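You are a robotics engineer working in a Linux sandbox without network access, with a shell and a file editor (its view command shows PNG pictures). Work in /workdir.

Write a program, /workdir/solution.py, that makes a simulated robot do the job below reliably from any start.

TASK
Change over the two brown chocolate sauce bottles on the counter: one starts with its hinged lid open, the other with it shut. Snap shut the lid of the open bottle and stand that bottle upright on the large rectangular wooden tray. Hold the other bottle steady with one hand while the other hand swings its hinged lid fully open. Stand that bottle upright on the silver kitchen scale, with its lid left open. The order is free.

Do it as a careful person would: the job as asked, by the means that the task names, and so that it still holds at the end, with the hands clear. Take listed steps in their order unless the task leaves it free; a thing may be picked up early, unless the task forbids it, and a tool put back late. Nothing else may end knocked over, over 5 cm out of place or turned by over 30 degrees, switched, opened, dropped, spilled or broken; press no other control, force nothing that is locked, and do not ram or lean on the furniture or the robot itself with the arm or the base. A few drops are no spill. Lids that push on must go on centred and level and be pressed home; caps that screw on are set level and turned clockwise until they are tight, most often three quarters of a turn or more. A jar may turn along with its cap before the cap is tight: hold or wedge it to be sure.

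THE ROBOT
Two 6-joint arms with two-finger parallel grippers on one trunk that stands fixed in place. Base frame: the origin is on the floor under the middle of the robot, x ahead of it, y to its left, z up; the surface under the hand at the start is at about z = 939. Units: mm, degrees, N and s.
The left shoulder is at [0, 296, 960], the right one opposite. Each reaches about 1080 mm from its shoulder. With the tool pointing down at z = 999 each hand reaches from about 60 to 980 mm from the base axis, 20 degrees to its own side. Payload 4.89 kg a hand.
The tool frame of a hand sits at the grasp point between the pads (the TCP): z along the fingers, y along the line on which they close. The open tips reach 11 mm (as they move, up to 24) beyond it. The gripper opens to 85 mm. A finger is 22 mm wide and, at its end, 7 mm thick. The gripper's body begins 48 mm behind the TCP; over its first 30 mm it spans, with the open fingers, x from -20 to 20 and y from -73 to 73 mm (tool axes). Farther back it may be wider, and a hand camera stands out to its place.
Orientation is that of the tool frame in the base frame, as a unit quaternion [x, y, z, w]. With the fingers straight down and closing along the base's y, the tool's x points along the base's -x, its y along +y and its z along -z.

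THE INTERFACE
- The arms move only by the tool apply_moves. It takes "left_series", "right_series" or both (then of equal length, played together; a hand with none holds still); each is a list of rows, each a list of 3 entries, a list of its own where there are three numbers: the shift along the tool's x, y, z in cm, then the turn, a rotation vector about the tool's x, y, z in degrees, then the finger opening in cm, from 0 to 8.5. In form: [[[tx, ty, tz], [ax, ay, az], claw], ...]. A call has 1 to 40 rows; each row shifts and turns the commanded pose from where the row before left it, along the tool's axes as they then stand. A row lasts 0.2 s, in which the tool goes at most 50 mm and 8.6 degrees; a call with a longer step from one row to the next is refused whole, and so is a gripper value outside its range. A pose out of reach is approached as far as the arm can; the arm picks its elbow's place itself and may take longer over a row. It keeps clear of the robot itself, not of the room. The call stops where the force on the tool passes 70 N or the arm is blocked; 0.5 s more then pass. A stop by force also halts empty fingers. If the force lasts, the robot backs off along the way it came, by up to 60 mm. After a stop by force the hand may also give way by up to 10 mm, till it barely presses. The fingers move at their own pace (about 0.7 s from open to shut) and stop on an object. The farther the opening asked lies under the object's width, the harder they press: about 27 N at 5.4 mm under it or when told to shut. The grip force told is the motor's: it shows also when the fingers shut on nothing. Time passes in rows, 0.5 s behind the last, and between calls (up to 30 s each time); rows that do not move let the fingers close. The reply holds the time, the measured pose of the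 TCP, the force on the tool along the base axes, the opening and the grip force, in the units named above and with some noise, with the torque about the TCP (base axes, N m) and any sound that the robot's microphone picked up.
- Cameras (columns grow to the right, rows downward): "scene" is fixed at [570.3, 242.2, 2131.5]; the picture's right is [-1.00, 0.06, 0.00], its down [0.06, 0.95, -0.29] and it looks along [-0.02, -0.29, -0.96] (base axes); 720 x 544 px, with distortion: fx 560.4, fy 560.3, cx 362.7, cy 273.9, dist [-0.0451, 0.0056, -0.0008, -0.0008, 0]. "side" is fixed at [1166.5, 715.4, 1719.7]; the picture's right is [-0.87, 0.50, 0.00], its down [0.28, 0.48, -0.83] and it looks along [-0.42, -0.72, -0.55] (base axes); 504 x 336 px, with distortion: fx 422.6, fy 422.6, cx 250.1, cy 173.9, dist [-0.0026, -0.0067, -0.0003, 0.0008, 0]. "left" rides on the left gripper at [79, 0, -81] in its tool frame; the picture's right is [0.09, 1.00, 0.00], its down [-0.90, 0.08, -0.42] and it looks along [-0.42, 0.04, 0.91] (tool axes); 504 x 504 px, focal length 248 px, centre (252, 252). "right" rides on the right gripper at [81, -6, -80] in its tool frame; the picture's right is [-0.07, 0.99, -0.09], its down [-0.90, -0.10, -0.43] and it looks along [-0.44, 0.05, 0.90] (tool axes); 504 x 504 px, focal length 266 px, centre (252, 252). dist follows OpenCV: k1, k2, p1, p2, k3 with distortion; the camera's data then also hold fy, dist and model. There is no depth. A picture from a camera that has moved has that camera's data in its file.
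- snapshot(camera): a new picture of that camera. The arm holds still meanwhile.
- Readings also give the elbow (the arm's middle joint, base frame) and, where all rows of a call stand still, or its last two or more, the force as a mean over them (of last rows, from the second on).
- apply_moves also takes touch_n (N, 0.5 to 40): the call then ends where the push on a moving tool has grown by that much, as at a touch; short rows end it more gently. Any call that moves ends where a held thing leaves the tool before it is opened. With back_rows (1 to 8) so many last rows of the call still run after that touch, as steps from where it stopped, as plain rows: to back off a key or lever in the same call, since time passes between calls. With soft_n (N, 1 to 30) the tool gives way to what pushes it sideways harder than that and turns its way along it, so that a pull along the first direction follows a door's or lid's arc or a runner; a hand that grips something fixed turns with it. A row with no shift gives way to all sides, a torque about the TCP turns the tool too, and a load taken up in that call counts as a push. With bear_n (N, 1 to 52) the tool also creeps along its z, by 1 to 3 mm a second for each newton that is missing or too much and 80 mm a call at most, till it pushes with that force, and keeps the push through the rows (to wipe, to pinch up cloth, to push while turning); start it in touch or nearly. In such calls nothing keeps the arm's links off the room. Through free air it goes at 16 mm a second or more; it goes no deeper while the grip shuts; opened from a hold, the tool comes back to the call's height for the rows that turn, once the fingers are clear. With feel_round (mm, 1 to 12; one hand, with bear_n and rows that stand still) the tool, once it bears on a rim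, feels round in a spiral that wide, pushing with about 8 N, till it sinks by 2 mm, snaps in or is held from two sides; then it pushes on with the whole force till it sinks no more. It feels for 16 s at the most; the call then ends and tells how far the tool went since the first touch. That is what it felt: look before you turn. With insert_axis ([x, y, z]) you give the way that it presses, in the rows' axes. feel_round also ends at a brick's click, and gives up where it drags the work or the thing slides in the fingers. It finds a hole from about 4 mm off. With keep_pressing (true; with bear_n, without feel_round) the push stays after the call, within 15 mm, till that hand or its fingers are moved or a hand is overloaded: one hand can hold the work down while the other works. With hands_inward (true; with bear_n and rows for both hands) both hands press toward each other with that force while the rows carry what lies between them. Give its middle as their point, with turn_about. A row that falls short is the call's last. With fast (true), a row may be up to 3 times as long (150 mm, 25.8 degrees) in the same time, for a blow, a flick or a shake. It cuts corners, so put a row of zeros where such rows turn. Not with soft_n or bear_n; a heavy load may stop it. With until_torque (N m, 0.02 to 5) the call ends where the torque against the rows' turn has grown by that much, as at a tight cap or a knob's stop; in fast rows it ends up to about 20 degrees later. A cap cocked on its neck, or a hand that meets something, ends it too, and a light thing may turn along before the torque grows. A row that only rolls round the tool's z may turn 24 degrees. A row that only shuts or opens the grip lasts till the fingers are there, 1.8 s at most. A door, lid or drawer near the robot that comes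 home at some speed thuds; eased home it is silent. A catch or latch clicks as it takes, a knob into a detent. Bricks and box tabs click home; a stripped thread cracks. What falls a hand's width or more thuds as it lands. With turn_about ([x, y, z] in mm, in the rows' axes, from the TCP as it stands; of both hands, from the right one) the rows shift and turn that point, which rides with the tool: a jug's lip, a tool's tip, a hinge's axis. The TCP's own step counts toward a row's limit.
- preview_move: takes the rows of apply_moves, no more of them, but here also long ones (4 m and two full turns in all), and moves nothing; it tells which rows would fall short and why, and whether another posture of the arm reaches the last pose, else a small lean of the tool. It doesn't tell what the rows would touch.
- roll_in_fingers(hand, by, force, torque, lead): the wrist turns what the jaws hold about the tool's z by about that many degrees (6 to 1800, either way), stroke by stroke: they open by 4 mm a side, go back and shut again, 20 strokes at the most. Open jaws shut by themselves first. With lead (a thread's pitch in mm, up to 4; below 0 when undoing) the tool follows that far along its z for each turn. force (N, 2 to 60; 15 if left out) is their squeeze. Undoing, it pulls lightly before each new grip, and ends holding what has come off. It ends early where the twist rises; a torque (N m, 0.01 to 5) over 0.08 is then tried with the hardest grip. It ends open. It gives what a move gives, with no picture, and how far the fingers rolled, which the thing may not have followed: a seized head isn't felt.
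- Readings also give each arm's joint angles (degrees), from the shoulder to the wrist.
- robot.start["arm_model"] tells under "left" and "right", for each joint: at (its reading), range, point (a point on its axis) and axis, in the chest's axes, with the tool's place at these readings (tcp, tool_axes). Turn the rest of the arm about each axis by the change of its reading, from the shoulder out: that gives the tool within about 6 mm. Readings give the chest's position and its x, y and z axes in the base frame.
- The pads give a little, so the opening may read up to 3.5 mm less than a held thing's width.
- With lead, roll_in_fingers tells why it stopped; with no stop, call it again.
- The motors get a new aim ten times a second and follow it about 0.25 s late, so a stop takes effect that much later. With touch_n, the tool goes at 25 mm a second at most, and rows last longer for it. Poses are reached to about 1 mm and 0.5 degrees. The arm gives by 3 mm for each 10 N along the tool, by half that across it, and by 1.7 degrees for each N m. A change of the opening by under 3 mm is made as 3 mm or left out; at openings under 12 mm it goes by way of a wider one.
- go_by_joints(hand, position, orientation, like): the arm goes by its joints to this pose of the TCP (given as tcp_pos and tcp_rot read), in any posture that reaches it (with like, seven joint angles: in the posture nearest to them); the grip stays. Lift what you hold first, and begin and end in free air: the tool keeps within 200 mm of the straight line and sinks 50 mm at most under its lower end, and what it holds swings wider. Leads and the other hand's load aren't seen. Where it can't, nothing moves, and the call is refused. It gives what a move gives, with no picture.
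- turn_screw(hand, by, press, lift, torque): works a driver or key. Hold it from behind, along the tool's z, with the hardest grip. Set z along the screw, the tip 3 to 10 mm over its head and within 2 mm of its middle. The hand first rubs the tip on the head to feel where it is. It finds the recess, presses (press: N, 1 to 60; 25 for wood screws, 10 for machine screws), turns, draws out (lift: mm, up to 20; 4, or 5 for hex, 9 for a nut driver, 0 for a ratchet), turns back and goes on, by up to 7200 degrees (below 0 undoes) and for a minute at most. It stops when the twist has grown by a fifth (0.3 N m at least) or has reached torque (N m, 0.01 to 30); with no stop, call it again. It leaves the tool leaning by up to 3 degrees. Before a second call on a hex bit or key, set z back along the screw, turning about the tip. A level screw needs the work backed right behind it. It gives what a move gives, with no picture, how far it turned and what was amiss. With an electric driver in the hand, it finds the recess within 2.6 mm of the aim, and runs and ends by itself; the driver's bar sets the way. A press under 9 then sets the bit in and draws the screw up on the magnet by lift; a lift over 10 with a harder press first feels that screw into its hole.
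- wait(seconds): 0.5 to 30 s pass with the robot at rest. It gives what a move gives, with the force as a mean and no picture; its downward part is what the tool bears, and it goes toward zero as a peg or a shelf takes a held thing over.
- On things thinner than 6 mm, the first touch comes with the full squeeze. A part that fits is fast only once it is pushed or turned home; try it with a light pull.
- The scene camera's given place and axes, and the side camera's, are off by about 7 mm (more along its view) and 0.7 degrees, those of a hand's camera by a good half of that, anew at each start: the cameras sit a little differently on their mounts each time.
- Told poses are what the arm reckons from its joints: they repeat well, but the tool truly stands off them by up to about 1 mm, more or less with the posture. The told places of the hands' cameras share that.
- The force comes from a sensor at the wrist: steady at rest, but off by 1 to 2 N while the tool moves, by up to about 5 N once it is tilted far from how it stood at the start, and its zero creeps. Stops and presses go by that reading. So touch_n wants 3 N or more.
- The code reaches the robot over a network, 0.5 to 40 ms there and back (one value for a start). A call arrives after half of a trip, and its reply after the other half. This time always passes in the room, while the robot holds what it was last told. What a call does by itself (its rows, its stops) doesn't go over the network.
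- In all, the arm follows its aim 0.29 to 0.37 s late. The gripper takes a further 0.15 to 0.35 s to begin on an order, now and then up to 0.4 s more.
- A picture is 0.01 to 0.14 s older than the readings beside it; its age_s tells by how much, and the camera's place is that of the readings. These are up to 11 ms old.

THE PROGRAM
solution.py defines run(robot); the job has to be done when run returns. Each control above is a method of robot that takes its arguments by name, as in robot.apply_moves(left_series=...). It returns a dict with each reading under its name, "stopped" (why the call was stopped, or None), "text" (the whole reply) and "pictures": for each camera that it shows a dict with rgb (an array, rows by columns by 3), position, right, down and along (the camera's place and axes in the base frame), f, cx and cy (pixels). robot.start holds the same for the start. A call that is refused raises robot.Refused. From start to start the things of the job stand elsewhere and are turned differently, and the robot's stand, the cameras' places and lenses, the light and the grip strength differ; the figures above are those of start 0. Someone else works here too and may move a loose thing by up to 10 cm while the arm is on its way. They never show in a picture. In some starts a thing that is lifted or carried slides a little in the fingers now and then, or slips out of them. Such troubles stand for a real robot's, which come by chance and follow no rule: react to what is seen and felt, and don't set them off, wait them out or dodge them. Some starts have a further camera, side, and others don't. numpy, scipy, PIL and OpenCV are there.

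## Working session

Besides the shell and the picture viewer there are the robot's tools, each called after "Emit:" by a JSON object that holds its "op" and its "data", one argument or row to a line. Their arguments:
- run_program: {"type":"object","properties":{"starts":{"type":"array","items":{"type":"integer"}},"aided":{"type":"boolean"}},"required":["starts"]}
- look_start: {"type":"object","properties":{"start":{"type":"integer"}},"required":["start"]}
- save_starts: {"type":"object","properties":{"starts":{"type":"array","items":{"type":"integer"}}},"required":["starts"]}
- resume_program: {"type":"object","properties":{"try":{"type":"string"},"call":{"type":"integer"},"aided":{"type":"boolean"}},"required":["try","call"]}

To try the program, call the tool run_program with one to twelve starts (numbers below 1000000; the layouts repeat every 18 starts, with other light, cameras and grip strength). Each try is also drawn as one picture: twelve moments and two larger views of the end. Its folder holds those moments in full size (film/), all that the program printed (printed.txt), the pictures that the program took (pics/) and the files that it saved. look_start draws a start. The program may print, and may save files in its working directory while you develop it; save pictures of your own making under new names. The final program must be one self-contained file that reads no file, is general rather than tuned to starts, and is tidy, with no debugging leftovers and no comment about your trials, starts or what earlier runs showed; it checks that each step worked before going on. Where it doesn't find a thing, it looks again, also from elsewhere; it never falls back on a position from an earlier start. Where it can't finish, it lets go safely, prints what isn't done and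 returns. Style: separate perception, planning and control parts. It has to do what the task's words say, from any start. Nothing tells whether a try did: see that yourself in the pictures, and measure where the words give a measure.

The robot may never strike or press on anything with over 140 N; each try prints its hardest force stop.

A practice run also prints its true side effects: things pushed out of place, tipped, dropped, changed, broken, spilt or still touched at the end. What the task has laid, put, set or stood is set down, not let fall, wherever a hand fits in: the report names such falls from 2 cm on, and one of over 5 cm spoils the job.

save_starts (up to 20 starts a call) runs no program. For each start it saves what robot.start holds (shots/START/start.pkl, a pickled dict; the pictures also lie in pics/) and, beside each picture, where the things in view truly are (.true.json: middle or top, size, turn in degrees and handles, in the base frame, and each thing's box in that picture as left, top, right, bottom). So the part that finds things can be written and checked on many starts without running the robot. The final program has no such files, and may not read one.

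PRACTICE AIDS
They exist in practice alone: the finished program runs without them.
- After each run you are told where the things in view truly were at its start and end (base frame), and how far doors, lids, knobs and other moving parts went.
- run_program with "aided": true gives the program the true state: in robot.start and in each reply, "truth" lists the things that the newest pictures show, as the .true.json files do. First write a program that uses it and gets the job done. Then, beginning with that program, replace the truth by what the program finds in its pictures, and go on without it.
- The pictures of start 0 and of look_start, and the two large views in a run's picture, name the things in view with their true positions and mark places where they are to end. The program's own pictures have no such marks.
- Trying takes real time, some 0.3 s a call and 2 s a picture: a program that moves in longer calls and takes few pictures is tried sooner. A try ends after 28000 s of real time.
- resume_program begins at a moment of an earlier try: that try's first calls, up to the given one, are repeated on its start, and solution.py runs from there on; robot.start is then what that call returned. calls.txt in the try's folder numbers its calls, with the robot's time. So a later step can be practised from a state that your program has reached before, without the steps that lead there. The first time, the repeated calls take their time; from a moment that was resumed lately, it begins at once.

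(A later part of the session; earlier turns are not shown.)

Emit:
{"op": "run_program", "data": {
  "starts": [295590,767371,62978,186837,135358,440387,555128,292673,450954,643243,122083,678846]
}}

```text
start 295590: the program ran to its end; ended at 276 s after 120 calls; force stops 0; side effects: none; picture: runs/029_start295590/film.png
truly, at the start (base frame, mm): second chocolate sauce bottle flip lid middle [745.0, -275.0, 1112.0], turned to 150.0 degrees (shut 0.0, open 150.0); chocolate sauce bottle middle [710.0, -286.0, 1021.0], turned -73.0 degrees; wooden tray middle [1077.0, -266.0, 969.0], turned -177.0 degrees; chocolate sauce bottle middle [686.0, -26.0, 1021.0], turned 81.0 degrees; chocolate sauce bottle flip lid middle [684.0, -26.0, 1115.0], turned to 20.8 degrees (shut 0.0, open 150.0); kitchen scale pan top [792.0, 229.0, 956.0], turned -94.0 degrees; kitchen scale tare button middle [685.0, 181.0, 957.0], slid to -0.0 (shut 0.0, open 2.0)
truly, at the end (base frame, mm): second chocolate sauce bottle flip lid middle [1080.0, -264.0, 1117.0], turned to -0.0 degrees (shut 0.0, open 150.0); chocolate sauce bottle middle [1080.0, -264.0, 1030.0], turned 11.0 degrees; wooden tray middle [1077.0, -266.0, 969.0], turned -177.0 degrees; chocolate sauce bottle middle [794.0, 235.0, 1039.0], turned -11.0 degrees; chocolate sauce bottle flip lid middle [801.0, 272.0, 1130.0], turned to 150.0 degrees (shut 0.0, open 150.0); kitchen scale pan top [792.0, 229.0, 956.0], turned -94.0 degrees
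truly, parts that move: second chocolate sauce bottle flip lid turns from 0 (shut) to 150 (open) degrees: 150 at the start, -0 to 150 on the way, -0 at the end; chocolate sauce bottle flip lid turns from 0 (shut) to 150 (open) degrees: 20.8 at the start, 20.8 to 150 on the way, 150 at the end; kitchen scale tare button slides from 0 (shut) to 2 (open) mm: -0 at the start, -0 to -0 on the way, -0 at the end; top counter chest drawer slides from 0 (shut) to 475 (open) mm: 0 at the start, 0 to 0 on the way, 0 at the end
Looking again, because the bottle slipped or touched something.

start 767371: the program ran to its end; ended at 226 s after 101 calls; force stops 0; side effects: none; picture: runs/029_start767371/film.png
truly, at the start (base frame, mm): second chocolate sauce bottle flip lid middle [600.0, -139.0, 1119.0], turned to 150.0 degrees (shut 0.0, open 150.0); chocolate sauce bottle middle [584.0, -173.0, 1028.0], turned -26.0 degrees; wooden tray middle [926.0, -145.0, 976.0], turned 95.0 degrees; chocolate sauce bottle middle [529.0, -41.0, 1028.0], turned -9.0 degrees; chocolate sauce bottle flip lid middle [530.0, -39.0, 1124.0], turned to 24.0 degrees (shut 0.0, open 150.0); kitchen scale pan top [706.0, 220.0, 963.0], turned -89.0 degrees; kitchen scale tare button middle [603.0, 162.0, 964.0], slid to -0.0 (shut 0.0, open 2.0)
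truly, at the end (base frame, mm): second chocolate sauce bottle flip lid middle [875.0, -159.0, 1125.0], turned to -0.0 degrees (shut 0.0, open 150.0); chocolate sauce bottle middle [875.0, -159.0, 1037.0], turned 15.0 degrees; wooden tray middle [926.0, -145.0, 976.0], turned 95.0 degrees; chocolate sauce bottle middle [706.0, 212.0, 1046.0], turned -21.0 degrees; chocolate sauce bottle flip lid middle [720.0, 247.0, 1137.0], turned to 150.0 degrees (shut 0.0, open 150.0); kitchen scale pan top [706.0, 220.0, 963.0], turned -89.0 degrees; kitchen scale tare button middle [603.0, 162.0, 964.0], slid to -0.0 (shut 0.0, open 2.0)
truly, parts that move: second chocolate sauce bottle flip lid turns from 0 (shut) to 150 (open) degrees: 150 at the start, -0 to 150 on the way, -0 at the end; chocolate sauce bottle flip lid turns from 0 (shut) to 150 (open) degrees: 24 at the start, 24 to 150 on the way, 150 at the end; kitchen scale tare button slides from 0 (shut) to 2 (open) mm: -0 at the start, -0 to -0 on the way, -0 at the end; second counter chest drawer slides from 0 (shut) to 475 (open) mm: 0 at the start, 0 to 0 on the way, 0 at the end
Looking again, because the bottle slipped or touched something.

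start 62978: the program ran to its end; ended at 301 s after 140 calls; force stops 0; side effects: none; picture: runs/029_start62978/film.png
truly, at the start (base frame, mm): second chocolate sauce bottle flip lid middle [684.0, -116.0, 1113.0], turned to 150.0 degrees (shut 0.0, open 150.0); chocolate sauce bottle middle [647.0, -124.0, 1022.0], turned -78.0 degrees; wooden tray middle [1033.0, -191.0, 970.0], turned 91.0 degrees; chocolate sauce bottle middle [635.0, 77.0, 1022.0], turned -165.0 degrees; chocolate sauce bottle flip lid middle [636.0, 75.0, 1117.0], turned to 20.2 degrees (shut 0.0, open 150.0); kitchen scale pan top [638.0, 228.0, 957.0], turned -90.0 degrees; kitchen scale tare button middle [534.0, 174.0, 958.0], slid to -0.0 (shut 0.0, open 2.0); kitchen scale middle [620.0, 228.0, 948.0], turned -90.0 degrees
truly, at the end (base frame, mm): second chocolate sauce bottle flip lid middle [1020.0, -194.0, 1119.0], turned to -0.0 degrees (shut 0.0, open 150.0); chocolate sauce bottle middle [1020.0, -193.0, 1031.0], turned 11.0 degrees; wooden tray middle [1033.0, -191.0, 970.0], turned 91.0 degrees; chocolate sauce bottle middle [637.0, 227.0, 1040.0], turned -20.0 degrees; chocolate sauce bottle flip lid middle [649.0, 262.0, 1131.0], turned to 150.0 degrees (shut 0.0, open 150.0); kitchen scale tare button middle [534.0, 174.0, 958.0], slid to -0.0 (shut 0.0, open 2.0); kitchen scale middle [620.0, 228.0, 948.0], turned -90.0 degrees
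truly, parts that move: second chocolate sauce bottle flip lid turns from 0 (shut) to 150 (open) degrees: 150 at the start, -0 to 150 on the way, -0 at the end; chocolate sauce bottle flip lid turns from 0 (shut) to 150 (open) degrees: 20.2 at the start, 20.1 to 150 on the way, 150 at the end; kitchen scale tare button slides from 0 (shut) to 2 (open) mm: -0 at the start, -0 to -0 on the way, -0 at the end
Looking again, because the bottle's weight wasn't felt.
Looking again, because the bottle slipped or touched something.

start 186837: the program ran to its end; ended at 271 s after 122 calls; force stops 0; side effects: none; picture: runs/029_start186837/film.png
truly, at the start (base frame, mm): second chocolate sauce bottle flip lid middle [545.0, -116.0, 1111.0], turned to 150.0 degrees (shut 0.0, open 150.0); chocolate sauce bottle middle [565.0, -84.0, 1020.0], turned 149.0 degrees; wooden tray middle [944.0, -118.0, 967.0], turned 8.0 degrees; chocolate sauce bottle middle [529.0, 98.0, 1020.0], turned 80.0 degrees; chocolate sauce bottle flip lid middle [529.0, 98.0, 1107.0], turned to -0.0 degrees (shut 0.0, open 150.0); kitchen scale pan top [691.0, 340.0, 954.0], turned -92.0 degrees
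truly, at the end (base frame, mm): second chocolate sauce bottle flip lid middle [942.0, -120.0, 1116.0], turned to -0.0 degrees (shut 0.0, open 150.0); chocolate sauce bottle middle [942.0, -120.0, 1029.0], turned 19.0 degrees; wooden tray middle [944.0, -118.0, 967.0], turned 8.0 degrees; chocolate sauce bottle middle [695.0, 336.0, 1038.0], turned -11.0 degrees; chocolate sauce bottle flip lid middle [702.0, 373.0, 1129.0], turned to 150.0 degrees (shut 0.0, open 150.0); kitchen scale pan top [691.0, 340.0, 954.0], turned -92.0 degrees; kitchen scale tare button middle [585.0, 289.0, 956.0], slid to -0.0 (shut 0.0, open 2.0)
truly, parts that move: second chocolate sauce bottle flip lid turns from 0 (shut) to 150 (open) degrees: 150 at the start, -0 to 150 on the way, -0 at the end; chocolate sauce bottle flip lid turns from 0 (shut) to 150 (open) degrees: -0 at the start, -0 to 150 on the way, 150 at the end; kitchen scale tare button slides from 0 (shut) to 2 (open) mm: -0 at the start, -0 to -0 on the way, -0 at the end
Looking again, because the bottle slipped or touched something.

start 135358: the program ran to its end; ended at 230 s after 100 calls; force stops 0; side effects: none; picture: runs/029_start135358/film.png
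truly, at the start (base frame, mm): second chocolate sauce bottle flip lid middle [489.0, -151.0, 1114.0], turned to 140.2 degrees (shut 0.0, open 150.0); chocolate sauce bottle middle [507.0, -120.0, 1020.0], turned 151.0 degrees; wooden tray middle [997.0, -40.0, 967.0], turned -70.0 degrees; chocolate sauce bottle middle [513.0, 43.0, 1020.0], turned 95.0 degrees; chocolate sauce bottle flip lid middle [514.0, 43.0, 1107.0], turned to -0.0 degrees (shut 0.0, open 150.0); kitchen scale pan top [641.0, 311.0, 954.0], turned -88.0 degrees; kitchen scale tare button middle [539.0, 253.0, 956.0], slid to -0.0 (shut 0.0, open 2.0); kitchen scale middle [623.0, 310.0, 945.0], turned -88.0 degrees
truly, at the end (base frame, mm): second chocolate sauce bottle flip lid middle [962.0, -68.0, 1116.0], turned to -0.0 degrees (shut 0.0, open 150.0); chocolate sauce bottle middle [962.0, -68.0, 1029.0], turned 18.0 degrees; wooden tray middle [997.0, -40.0, 967.0], turned -70.0 degrees; chocolate sauce bottle middle [646.0, 312.0, 1038.0], turned -11.0 degrees; chocolate sauce bottle flip lid middle [653.0, 349.0, 1129.0], turned to 150.0 degrees (shut 0.0, open 150.0); kitchen scale pan top [641.0, 311.0, 954.0], turned -88.0 degrees; kitchen scale tare button middle [539.0, 253.0, 956.0], slid to -0.0 (shut 0.0, open 2.0); kitchen scale middle [623.0, 310.0, 945.0], turned -88.0 degrees
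truly, parts that move: second chocolate sauce bottle flip lid turns from 0 (shut) to 150 (open) degrees: 140.2 at the start, -0 to 140.2 on the way, -0 at the end; chocolate sauce bottle flip lid turns from 0 (shut) to 150 (open) degrees: -0 at the start, -0 to 150 on the way, 150 at the end; kitchen scale tare button slides from 0 (shut) to 2 (open) mm: -0 at the start, -0 to -0 on the way, -0 at the end

start 440387: the program ran to its end; ended at 274 s after 120 calls; force stops 0; side effects: none; picture: runs/029_start440387/film.png
truly, at the start (base frame, mm): second chocolate sauce bottle flip lid middle [730.0, -37.0, 1119.0], turned to 150.0 degrees (shut 0.0, open 150.0); chocolate sauce bottle middle [693.0, -39.0, 1028.0], turned -87.0 degrees; wooden tray middle [1007.0, -32.0, 976.0], turned -165.0 degrees; chocolate sauce bottle middle [578.0, 77.0, 1028.0], turned 36.0 degrees; chocolate sauce bottle flip lid middle [578.0, 76.0, 1116.0], turned to -0.0 degrees (shut 0.0, open 150.0); kitchen scale pan top [682.0, 335.0, 963.0], turned -88.0 degrees; kitchen scale tare button middle [580.0, 276.0, 964.0], slid to -0.0 (shut 0.0, open 2.0)
truly, at the end (base frame, mm): second chocolate sauce bottle flip lid middle [1010.0, -28.0, 1125.0], turned to -0.0 degrees (shut 0.0, open 150.0); chocolate sauce bottle middle [1010.0, -27.0, 1037.0], turned 23.0 degrees; wooden tray middle [1007.0, -32.0, 976.0], turned -165.0 degrees; chocolate sauce bottle middle [677.0, 341.0, 1046.0], turned -7.0 degrees; chocolate sauce bottle flip lid middle [682.0, 378.0, 1137.0], turned to 150.0 degrees (shut 0.0, open 150.0); kitchen scale pan top [682.0, 335.0, 963.0], turned -88.0 degrees; kitchen scale tare button middle [580.0, 276.0, 964.0],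 slid to -0.0 (shut 0.0, open 2.0)
truly, parts that move: second chocolate sauce bottle flip lid turns from 0 (shut) to 150 (open) degrees: 150 at the start, -0 to 150 on the way, -0 at the end; chocolate sauce bottle flip lid turns from 0 (shut) to 150 (open) degrees: -0 at the start, -0 to 150 on the way, 150 at the end; kitchen scale tare button slides from 0 (shut) to 2 (open) mm: -0 at the start, -0 to -0 on the way, -0 at the end; top counter chest drawer slides from 0 (shut) to 475 (open) mm: 0 at the start, 0 to 0 on the way, 0 at the end; second counter chest drawer slides from 0 (shut) to 475 (open) mm: 0 at the start, 0 to 0 on the way, 0 at the end
Looking again, because the bottle's weight wasn't felt.

start 555128: the program ran to its end; ended at 240 s after 99 calls; force stops 0; side effects: none; picture: runs/029_start555128/film.png
truly, at the start (base frame, mm): second chocolate sauce bottle flip lid middle [537.0, -181.0, 1123.0], turned to 145.5 degrees (shut 0.0, open 150.0); chocolate sauce bottle middle [509.0, -204.0, 1030.0], turned -50.0 degrees; wooden tray middle [919.0, -99.0, 978.0], turned -6.0 degrees; chocolate sauce bottle middle [465.0, 96.0, 1030.0], turned -167.0 degrees; chocolate sauce bottle flip lid middle [465.0, 94.0, 1125.0], turned to 22.1 degrees (shut 0.0, open 150.0); kitchen scale pan top [682.0, 310.0, 965.0], turned -95.0 degrees; kitchen scale tare button middle [574.0, 264.0, 966.0], slid to -0.0 (shut 0.0, open 2.0)
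truly, at the end (base frame, mm): second chocolate sauce bottle flip lid middle [922.0, -100.0, 1127.0], turned to -0.0 degrees (shut 0.0, open 150.0); chocolate sauce bottle middle [922.0, -99.0, 1039.0], turned 20.0 degrees; wooden tray middle [919.0, -99.0, 978.0], turned -6.0 degrees; chocolate sauce bottle middle [679.0, 310.0, 1048.0], turned -9.0 degrees; chocolate sauce bottle flip lid middle [685.0, 347.0, 1139.0], turned to 150.0 degrees (shut 0.0, open 150.0); kitchen scale pan top [682.0, 310.0, 965.0], turned -95.0 degrees; kitchen scale tare button middle [574.0, 264.0, 966.0], slid to -0.0 (shut 0.0, open 2.0)
truly, parts that move: second chocolate sauce bottle flip lid turns from 0 (shut) to 150 (open) degrees: 145.5 at the start, -0 to 145.5 on the way, -0 at the end; chocolate sauce bottle flip lid turns from 0 (shut) to 150 (open) degrees: 22.1 at the start, 21.9 to 150 on the way, 150 at the end; kitchen scale tare button slides from 0 (shut) to 2 (open) mm: -0 at the start, -0 to -0 on the way, -0 at the end; top counter chest drawer slides from 0 (shut) to 475 (open) mm: 0 at the start, 0 to 0 on the way, 0 at the end; second counter chest drawer slides from 0 (shut) to 475 (open) mm: 0 at the start, 0 to 0 on the way, 0 at the end

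start 292673: the program ran to its end; ended at 236 s after 101 calls; force stops 0; side effects: none; picture: runs/029_start292673/film.png
truly, at the start (base frame, mm): second chocolate sauce bottle flip lid middle [521.0, -260.0, 1118.0], turned to 150.0 degrees (shut 0.0, open 150.0); chocolate sauce bottle middle [510.0, -296.0, 1027.0], turned -18.0 degrees; wooden tray middle [992.0, -224.0, 975.0], turned 162.0 degrees; chocolate sauce bottle middle [594.0, -75.0, 1027.0], turned -21.0 degrees; chocolate sauce bottle flip lid middle [594.0, -76.0, 1114.0], turned to -0.0 degrees (shut 0.0, open 150.0); kitchen scale pan top [691.0, 137.0, 962.0], turned -93.0 degrees; kitchen scale tare button middle [584.0, 88.0, 963.0], slid to -0.0 (shut 0.0, open 2.0); kitchen scale middle [673.0, 138.0, 953.0], turned -93.0 degrees
truly, at the end (base frame, mm): second chocolate sauce bottle flip lid middle [992.0, -226.0, 1123.0], turned to -0.0 degrees (shut 0.0, open 150.0); chocolate sauce bottle middle [992.0, -226.0, 1036.0], turned 10.0 degrees; wooden tray middle [992.0, -224.0, 975.0], turned 162.0 degrees; chocolate sauce bottle middle [694.0, 138.0, 1045.0], turned -20.0 degrees; chocolate sauce bottle flip lid middle [706.0, 173.0, 1136.0], turned to 150.0 degrees (shut 0.0, open 150.0); kitchen scale pan top [691.0, 137.0, 962.0], turned -93.0 degrees
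truly, parts that move: second chocolate sauce bottle flip lid turns from 0 (shut) to 150 (open) degrees: 150 at the start, -0 to 150 on the way, -0 at the end; chocolate sauce bottle flip lid turns from 0 (shut) to 150 (open) degrees: -0 at the start, -0 to 150 on the way, 150 at the end; kitchen scale tare button slides from 0 (shut) to 2 (open) mm: -0 at the start, -0 to -0 on the way, -0 at the end

start 450954: the program ran to its end; ended at 227 s after 99 calls; force stops 0; side effects: none; picture: runs/029_start450954/film.png
truly, at the start (base frame, mm): second chocolate sauce bottle flip lid middle [561.0, -233.0, 1115.0], turned to 143.4 degrees (shut 0.0, open 150.0); chocolate sauce bottle middle [569.0, -197.0, 1022.0], turned 169.0 degrees; wooden tray middle [913.0, -154.0, 970.0], turned 165.0 degrees; chocolate sauce bottle middle [603.0, -9.0, 1022.0], turned 121.0 degrees; chocolate sauce bottle flip lid middle [602.0, -10.0, 1116.0], turned to 18.0 degrees (shut 0.0, open 150.0); kitchen scale pan top [688.0, 233.0, 957.0], turned -93.0 degrees; kitchen scale tare button middle [582.0, 183.0, 958.0], slid to -0.0 (shut 0.0, open 2.0); clear lid middle [740.0, -510.0, 964.0], turned -40.0 degrees
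truly, at the end (base frame, mm): second chocolate sauce bottle flip lid middle [916.0, -149.0, 1119.0], turned to -0.0 degrees (shut 0.0, open 150.0); chocolate sauce bottle middle [915.0, -148.0, 1031.0], turned 19.0 degrees; wooden tray middle [913.0, -154.0, 970.0], turned 165.0 degrees; chocolate sauce bottle middle [688.0, 239.0, 1040.0], turned -19.0 degrees; chocolate sauce bottle flip lid middle [700.0, 274.0, 1131.0], turned to 150.0 degrees (shut 0.0, open 150.0); kitchen scale pan top [688.0, 233.0, 957.0], turned -93.0 degrees; kitchen scale tare button middle [582.0, 183.0, 958.0], slid to -0.0 (shut 0.0, open 2.0)
truly, parts that move: second chocolate sauce bottle flip lid turns from 0 (shut) to 150 (open) degrees: 143.4 at the start, -0 to 143.5 on the way, -0 at the end; chocolate sauce bottle flip lid turns from 0 (shut) to 150 (open) degrees: 18 at the start, 18 to 150 on the way, 150 at the end; kitchen scale tare button slides from 0 (shut) to 2 (open) mm: -0 at the start, -0 to -0 on the way, -0 at the end

start 643243: the program ran to its end; ended at 229 s after 100 calls; force stops 0; side effects: none; picture: runs/029_start643243/film.png
truly, at the start (base frame, mm): second chocolate sauce bottle flip lid middle [600.0, -139.0, 1119.0], turned to 150.0 degrees (shut 0.0, open 150.0); chocolate sauce bottle middle [584.0, -173.0, 1028.0], turned -26.0 degrees; wooden tray middle [926.0, -145.0, 976.0], turned 95.0 degrees; chocolate sauce bottle middle [529.0, -41.0, 1028.0], turned -9.0 degrees; chocolate sauce bottle flip lid middle [530.0, -39.0, 1124.0], turned to 24.0 degrees (shut 0.0, open 150.0); kitchen scale pan top [706.0, 220.0, 963.0], turned -89.0 degrees; kitchen scale tare button middle [603.0, 162.0, 964.0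], slid to -0.0 (shut 0.0, open 2.0)
truly, at the end (base frame, mm): second chocolate sauce bottle flip lid middle [880.0, -149.0, 1125.0], turned to -0.0 degrees (shut 0.0, open 150.0); chocolate sauce bottle middle [880.0, -149.0, 1037.0], turned 19.0 degrees; wooden tray middle [926.0, -145.0, 976.0], turned 95.0 degrees; chocolate sauce bottle middle [710.0, 220.0, 1046.0], turned -21.0 degrees; chocolate sauce bottle flip lid middle [724.0, 255.0, 1137.0], turned to 150.0 degrees (shut 0.0, open 150.0); kitchen scale pan top [706.0, 220.0, 963.0], turned -89.0 degrees; kitchen scale tare button middle [603.0, 162.0, 964.0], slid to -0.0 (shut 0.0, open 2.0)
truly, parts that move: second chocolate sauce bottle flip lid turns from 0 (shut) to 150 (open) degrees: 150 at the start, -0 to 150 on the way, -0 at the end; chocolate sauce bottle flip lid turns from 0 (shut) to 150 (open) degrees: 24 at the start, 23.9 to 150 on the way, 150 at the end; kitchen scale tare button slides from 0 (shut) to 2 (open) mm: -0 at the start, -0 to -0 on the way, -0 at the end; second counter chest drawer slides from 0 (shut) to 475 (open) mm: 0 at the start, 0 to 0 on the way, 0 at the end

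start 122083: the program ran to its end; ended at 227 s after 102 calls; force stops 0; side effects: none; picture: runs/029_start122083/film.png
truly, at the start (base frame, mm): second chocolate sauce bottle flip lid middle [681.0, -237.0, 1111.0], turned to 143.0 degrees (shut 0.0, open 150.0); chocolate sauce bottle middle [675.0, -201.0, 1018.0], turned -171.0 degrees; wooden tray middle [959.0, -208.0, 966.0], turned 177.0 degrees; chocolate sauce bottle middle [535.0, 15.0, 1018.0], turned 70.0 degrees; chocolate sauce bottle flip lid middle [535.0, 15.0, 1105.0], turned to -0.0 degrees (shut 0.0, open 150.0); kitchen scale pan top [689.0, 246.0, 953.0], turned -93.0 degrees; kitchen scale tare button middle [583.0, 195.0, 954.0], slid to -0.0 (shut 0.0, open 2.0)
truly, at the end (base frame, mm): second chocolate sauce bottle flip lid middle [824.0, -234.0, 1114.0], turned to -0.0 degrees (shut 0.0, open 150.0); chocolate sauce bottle middle [824.0, -233.0, 1027.0], turned 27.0 degrees; wooden tray middle [959.0, -208.0, 966.0], turned 177.0 degrees; chocolate sauce bottle middle [693.0, 249.0, 1036.0], turned -13.0 degrees; chocolate sauce bottle flip lid middle [702.0, 286.0, 1127.0], turned to 150.0 degrees (shut 0.0, open 150.0); kitchen scale pan top [689.0, 246.0, 953.0], turned -93.0 degrees; kitchen scale tare button middle [583.0, 195.0, 954.0], slid to -0.0 (shut 0.0, open 2.0)
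truly, parts that move: second chocolate sauce bottle flip lid turns from 0 (shut) to 150 (open) degrees: 143 at the start, -0 to 143 on the way, -0 at the end; chocolate sauce bottle flip lid turns from 0 (shut) to 150 (open) degrees: -0 at the start, -0 to 150 on the way, 150 at the end; kitchen scale tare button slides from 0 (shut) to 2 (open) mm: -0 at the start, -0 to -0 on the way, -0 at the end
Looking again, because the bottle slipped or touched something.

start 678846: the program ran to its end; ended at 239 s after 101 calls; force stops 0; side effects: none; picture: runs/029_start678846/film.png
truly, at the start (base frame, mm): second chocolate sauce bottle flip lid middle [745.0, -275.0, 1112.0], turned to 150.0 degrees (shut 0.0, open 150.0); chocolate sauce bottle middle [710.0, -286.0, 1021.0], turned -73.0 degrees; wooden tray middle [1077.0, -266.0, 969.0], turned -177.0 degrees; chocolate sauce bottle middle [686.0, -26.0, 1021.0], turned 81.0 degrees; chocolate sauce bottle flip lid middle [684.0, -26.0, 1115.0], turned to 20.8 degrees (shut 0.0, open 150.0); kitchen scale pan top [792.0, 229.0, 956.0], turned -94.0 degrees; kitchen scale tare button middle [685.0, 181.0, 957.0], slid to -0.0 (shut 0.0, open 2.0)
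truly, at the end (base frame, mm): second chocolate sauce bottle flip lid middle [1075.0, -259.0, 1117.0], turned to -0.0 degrees (shut 0.0, open 150.0); chocolate sauce bottle middle [1074.0, -258.0, 1030.0], turned 9.0 degrees; wooden tray middle [1077.0, -266.0, 969.0], turned -177.0 degrees; chocolate sauce bottle middle [792.0, 226.0, 1039.0], turned -12.0 degrees; chocolate sauce bottle flip lid middle [800.0, 263.0, 1130.0], turned to 150.0 degrees (shut 0.0, open 150.0); kitchen scale pan top [792.0, 229.0, 956.0], turned -94.0 degrees
truly, parts that move: second chocolate sauce bottle flip lid turns from 0 (shut) to 150 (open) degrees: 150 at the start, -0 to 150 on the way, -0 at the end; chocolate sauce bottle flip lid turns from 0 (shut) to 150 (open) degrees: 20.8 at the start, 20.8 to 150 on the way, 150 at the end; kitchen scale tare button slides from 0 (shut) to 2 (open) mm: -0 at the start, -0 to -0 on the way, -0 at the end; top counter chest drawer slides from 0 (shut) to 475 (open) mm: 0 at the start, 0 to 0 on the way, 0 at the end
```

```bash
cd /workdir && md5sum solution.py && grep -l "Looking again" runs/02[89]*/printed.txt | wc -l && grep -h "" runs/02[89]*/printed.txt | sort | uniq -c; python3 - <<'EOF'
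import cv2,glob,numpy as np
ims=[]
for d in sorted(glob.glob('runs/029*')):
    f=sorted(glob.glob(d+'/pics/*_scene.png'),key=lambda f:int(f.split('/')[-1].split('_')[0]))[-1]
    im=cv2.resize(cv2.imread(f),(480,362),interpolation=cv2.INTER_AREA); cv2.putText(im,d.split('start')[1],(5,18),0,0.6,(0,255,255),2); ims.append(im)
cv2.imwrite('v/final_ends.png',np.vstack([np.hstack(ims[i:i+4]) for i in (0,4,8)]))
EOF
```

```text
0a019fc4f7488f642bd1cfcb688c97f7  solution.py
8
      8 Looking again, because the bottle slipped or touched something.
      2 Looking again, because the bottle's weight wasn't felt.
```

View /workdir/v/final_ends.png

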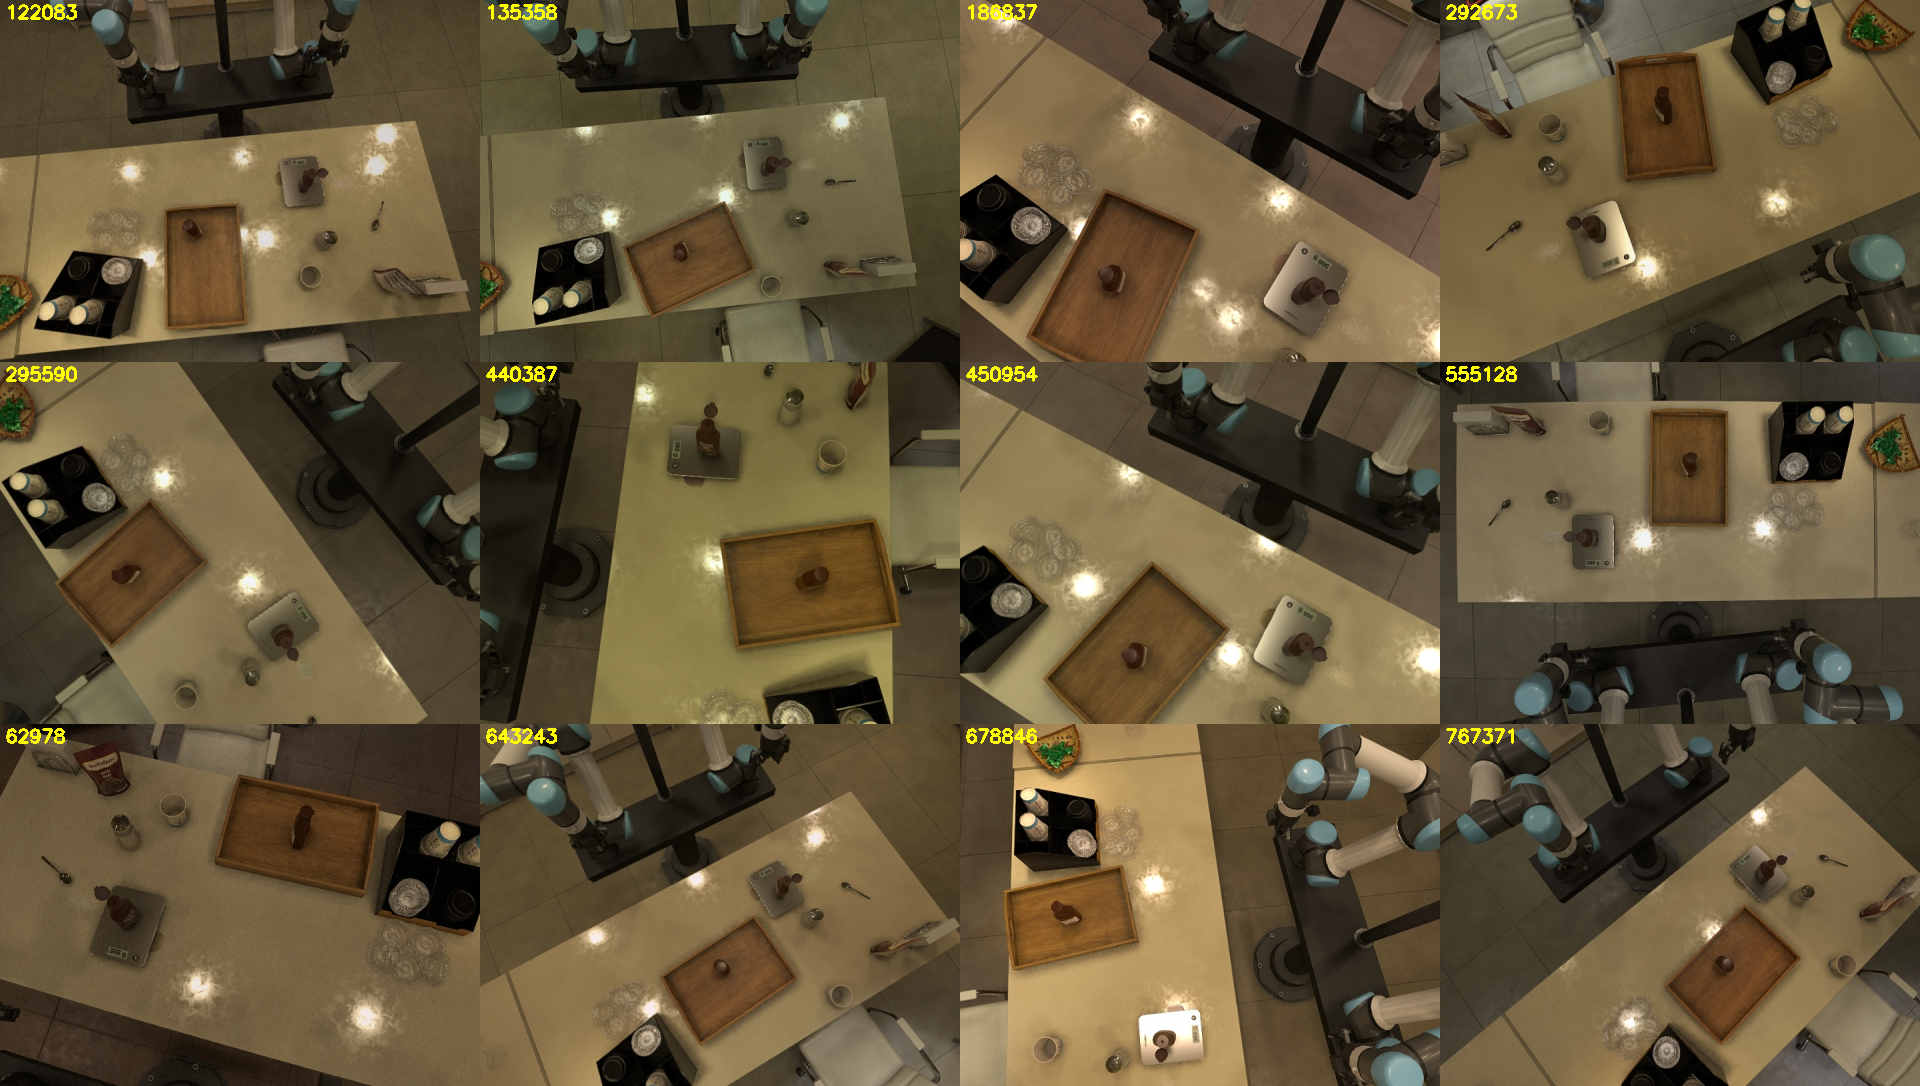

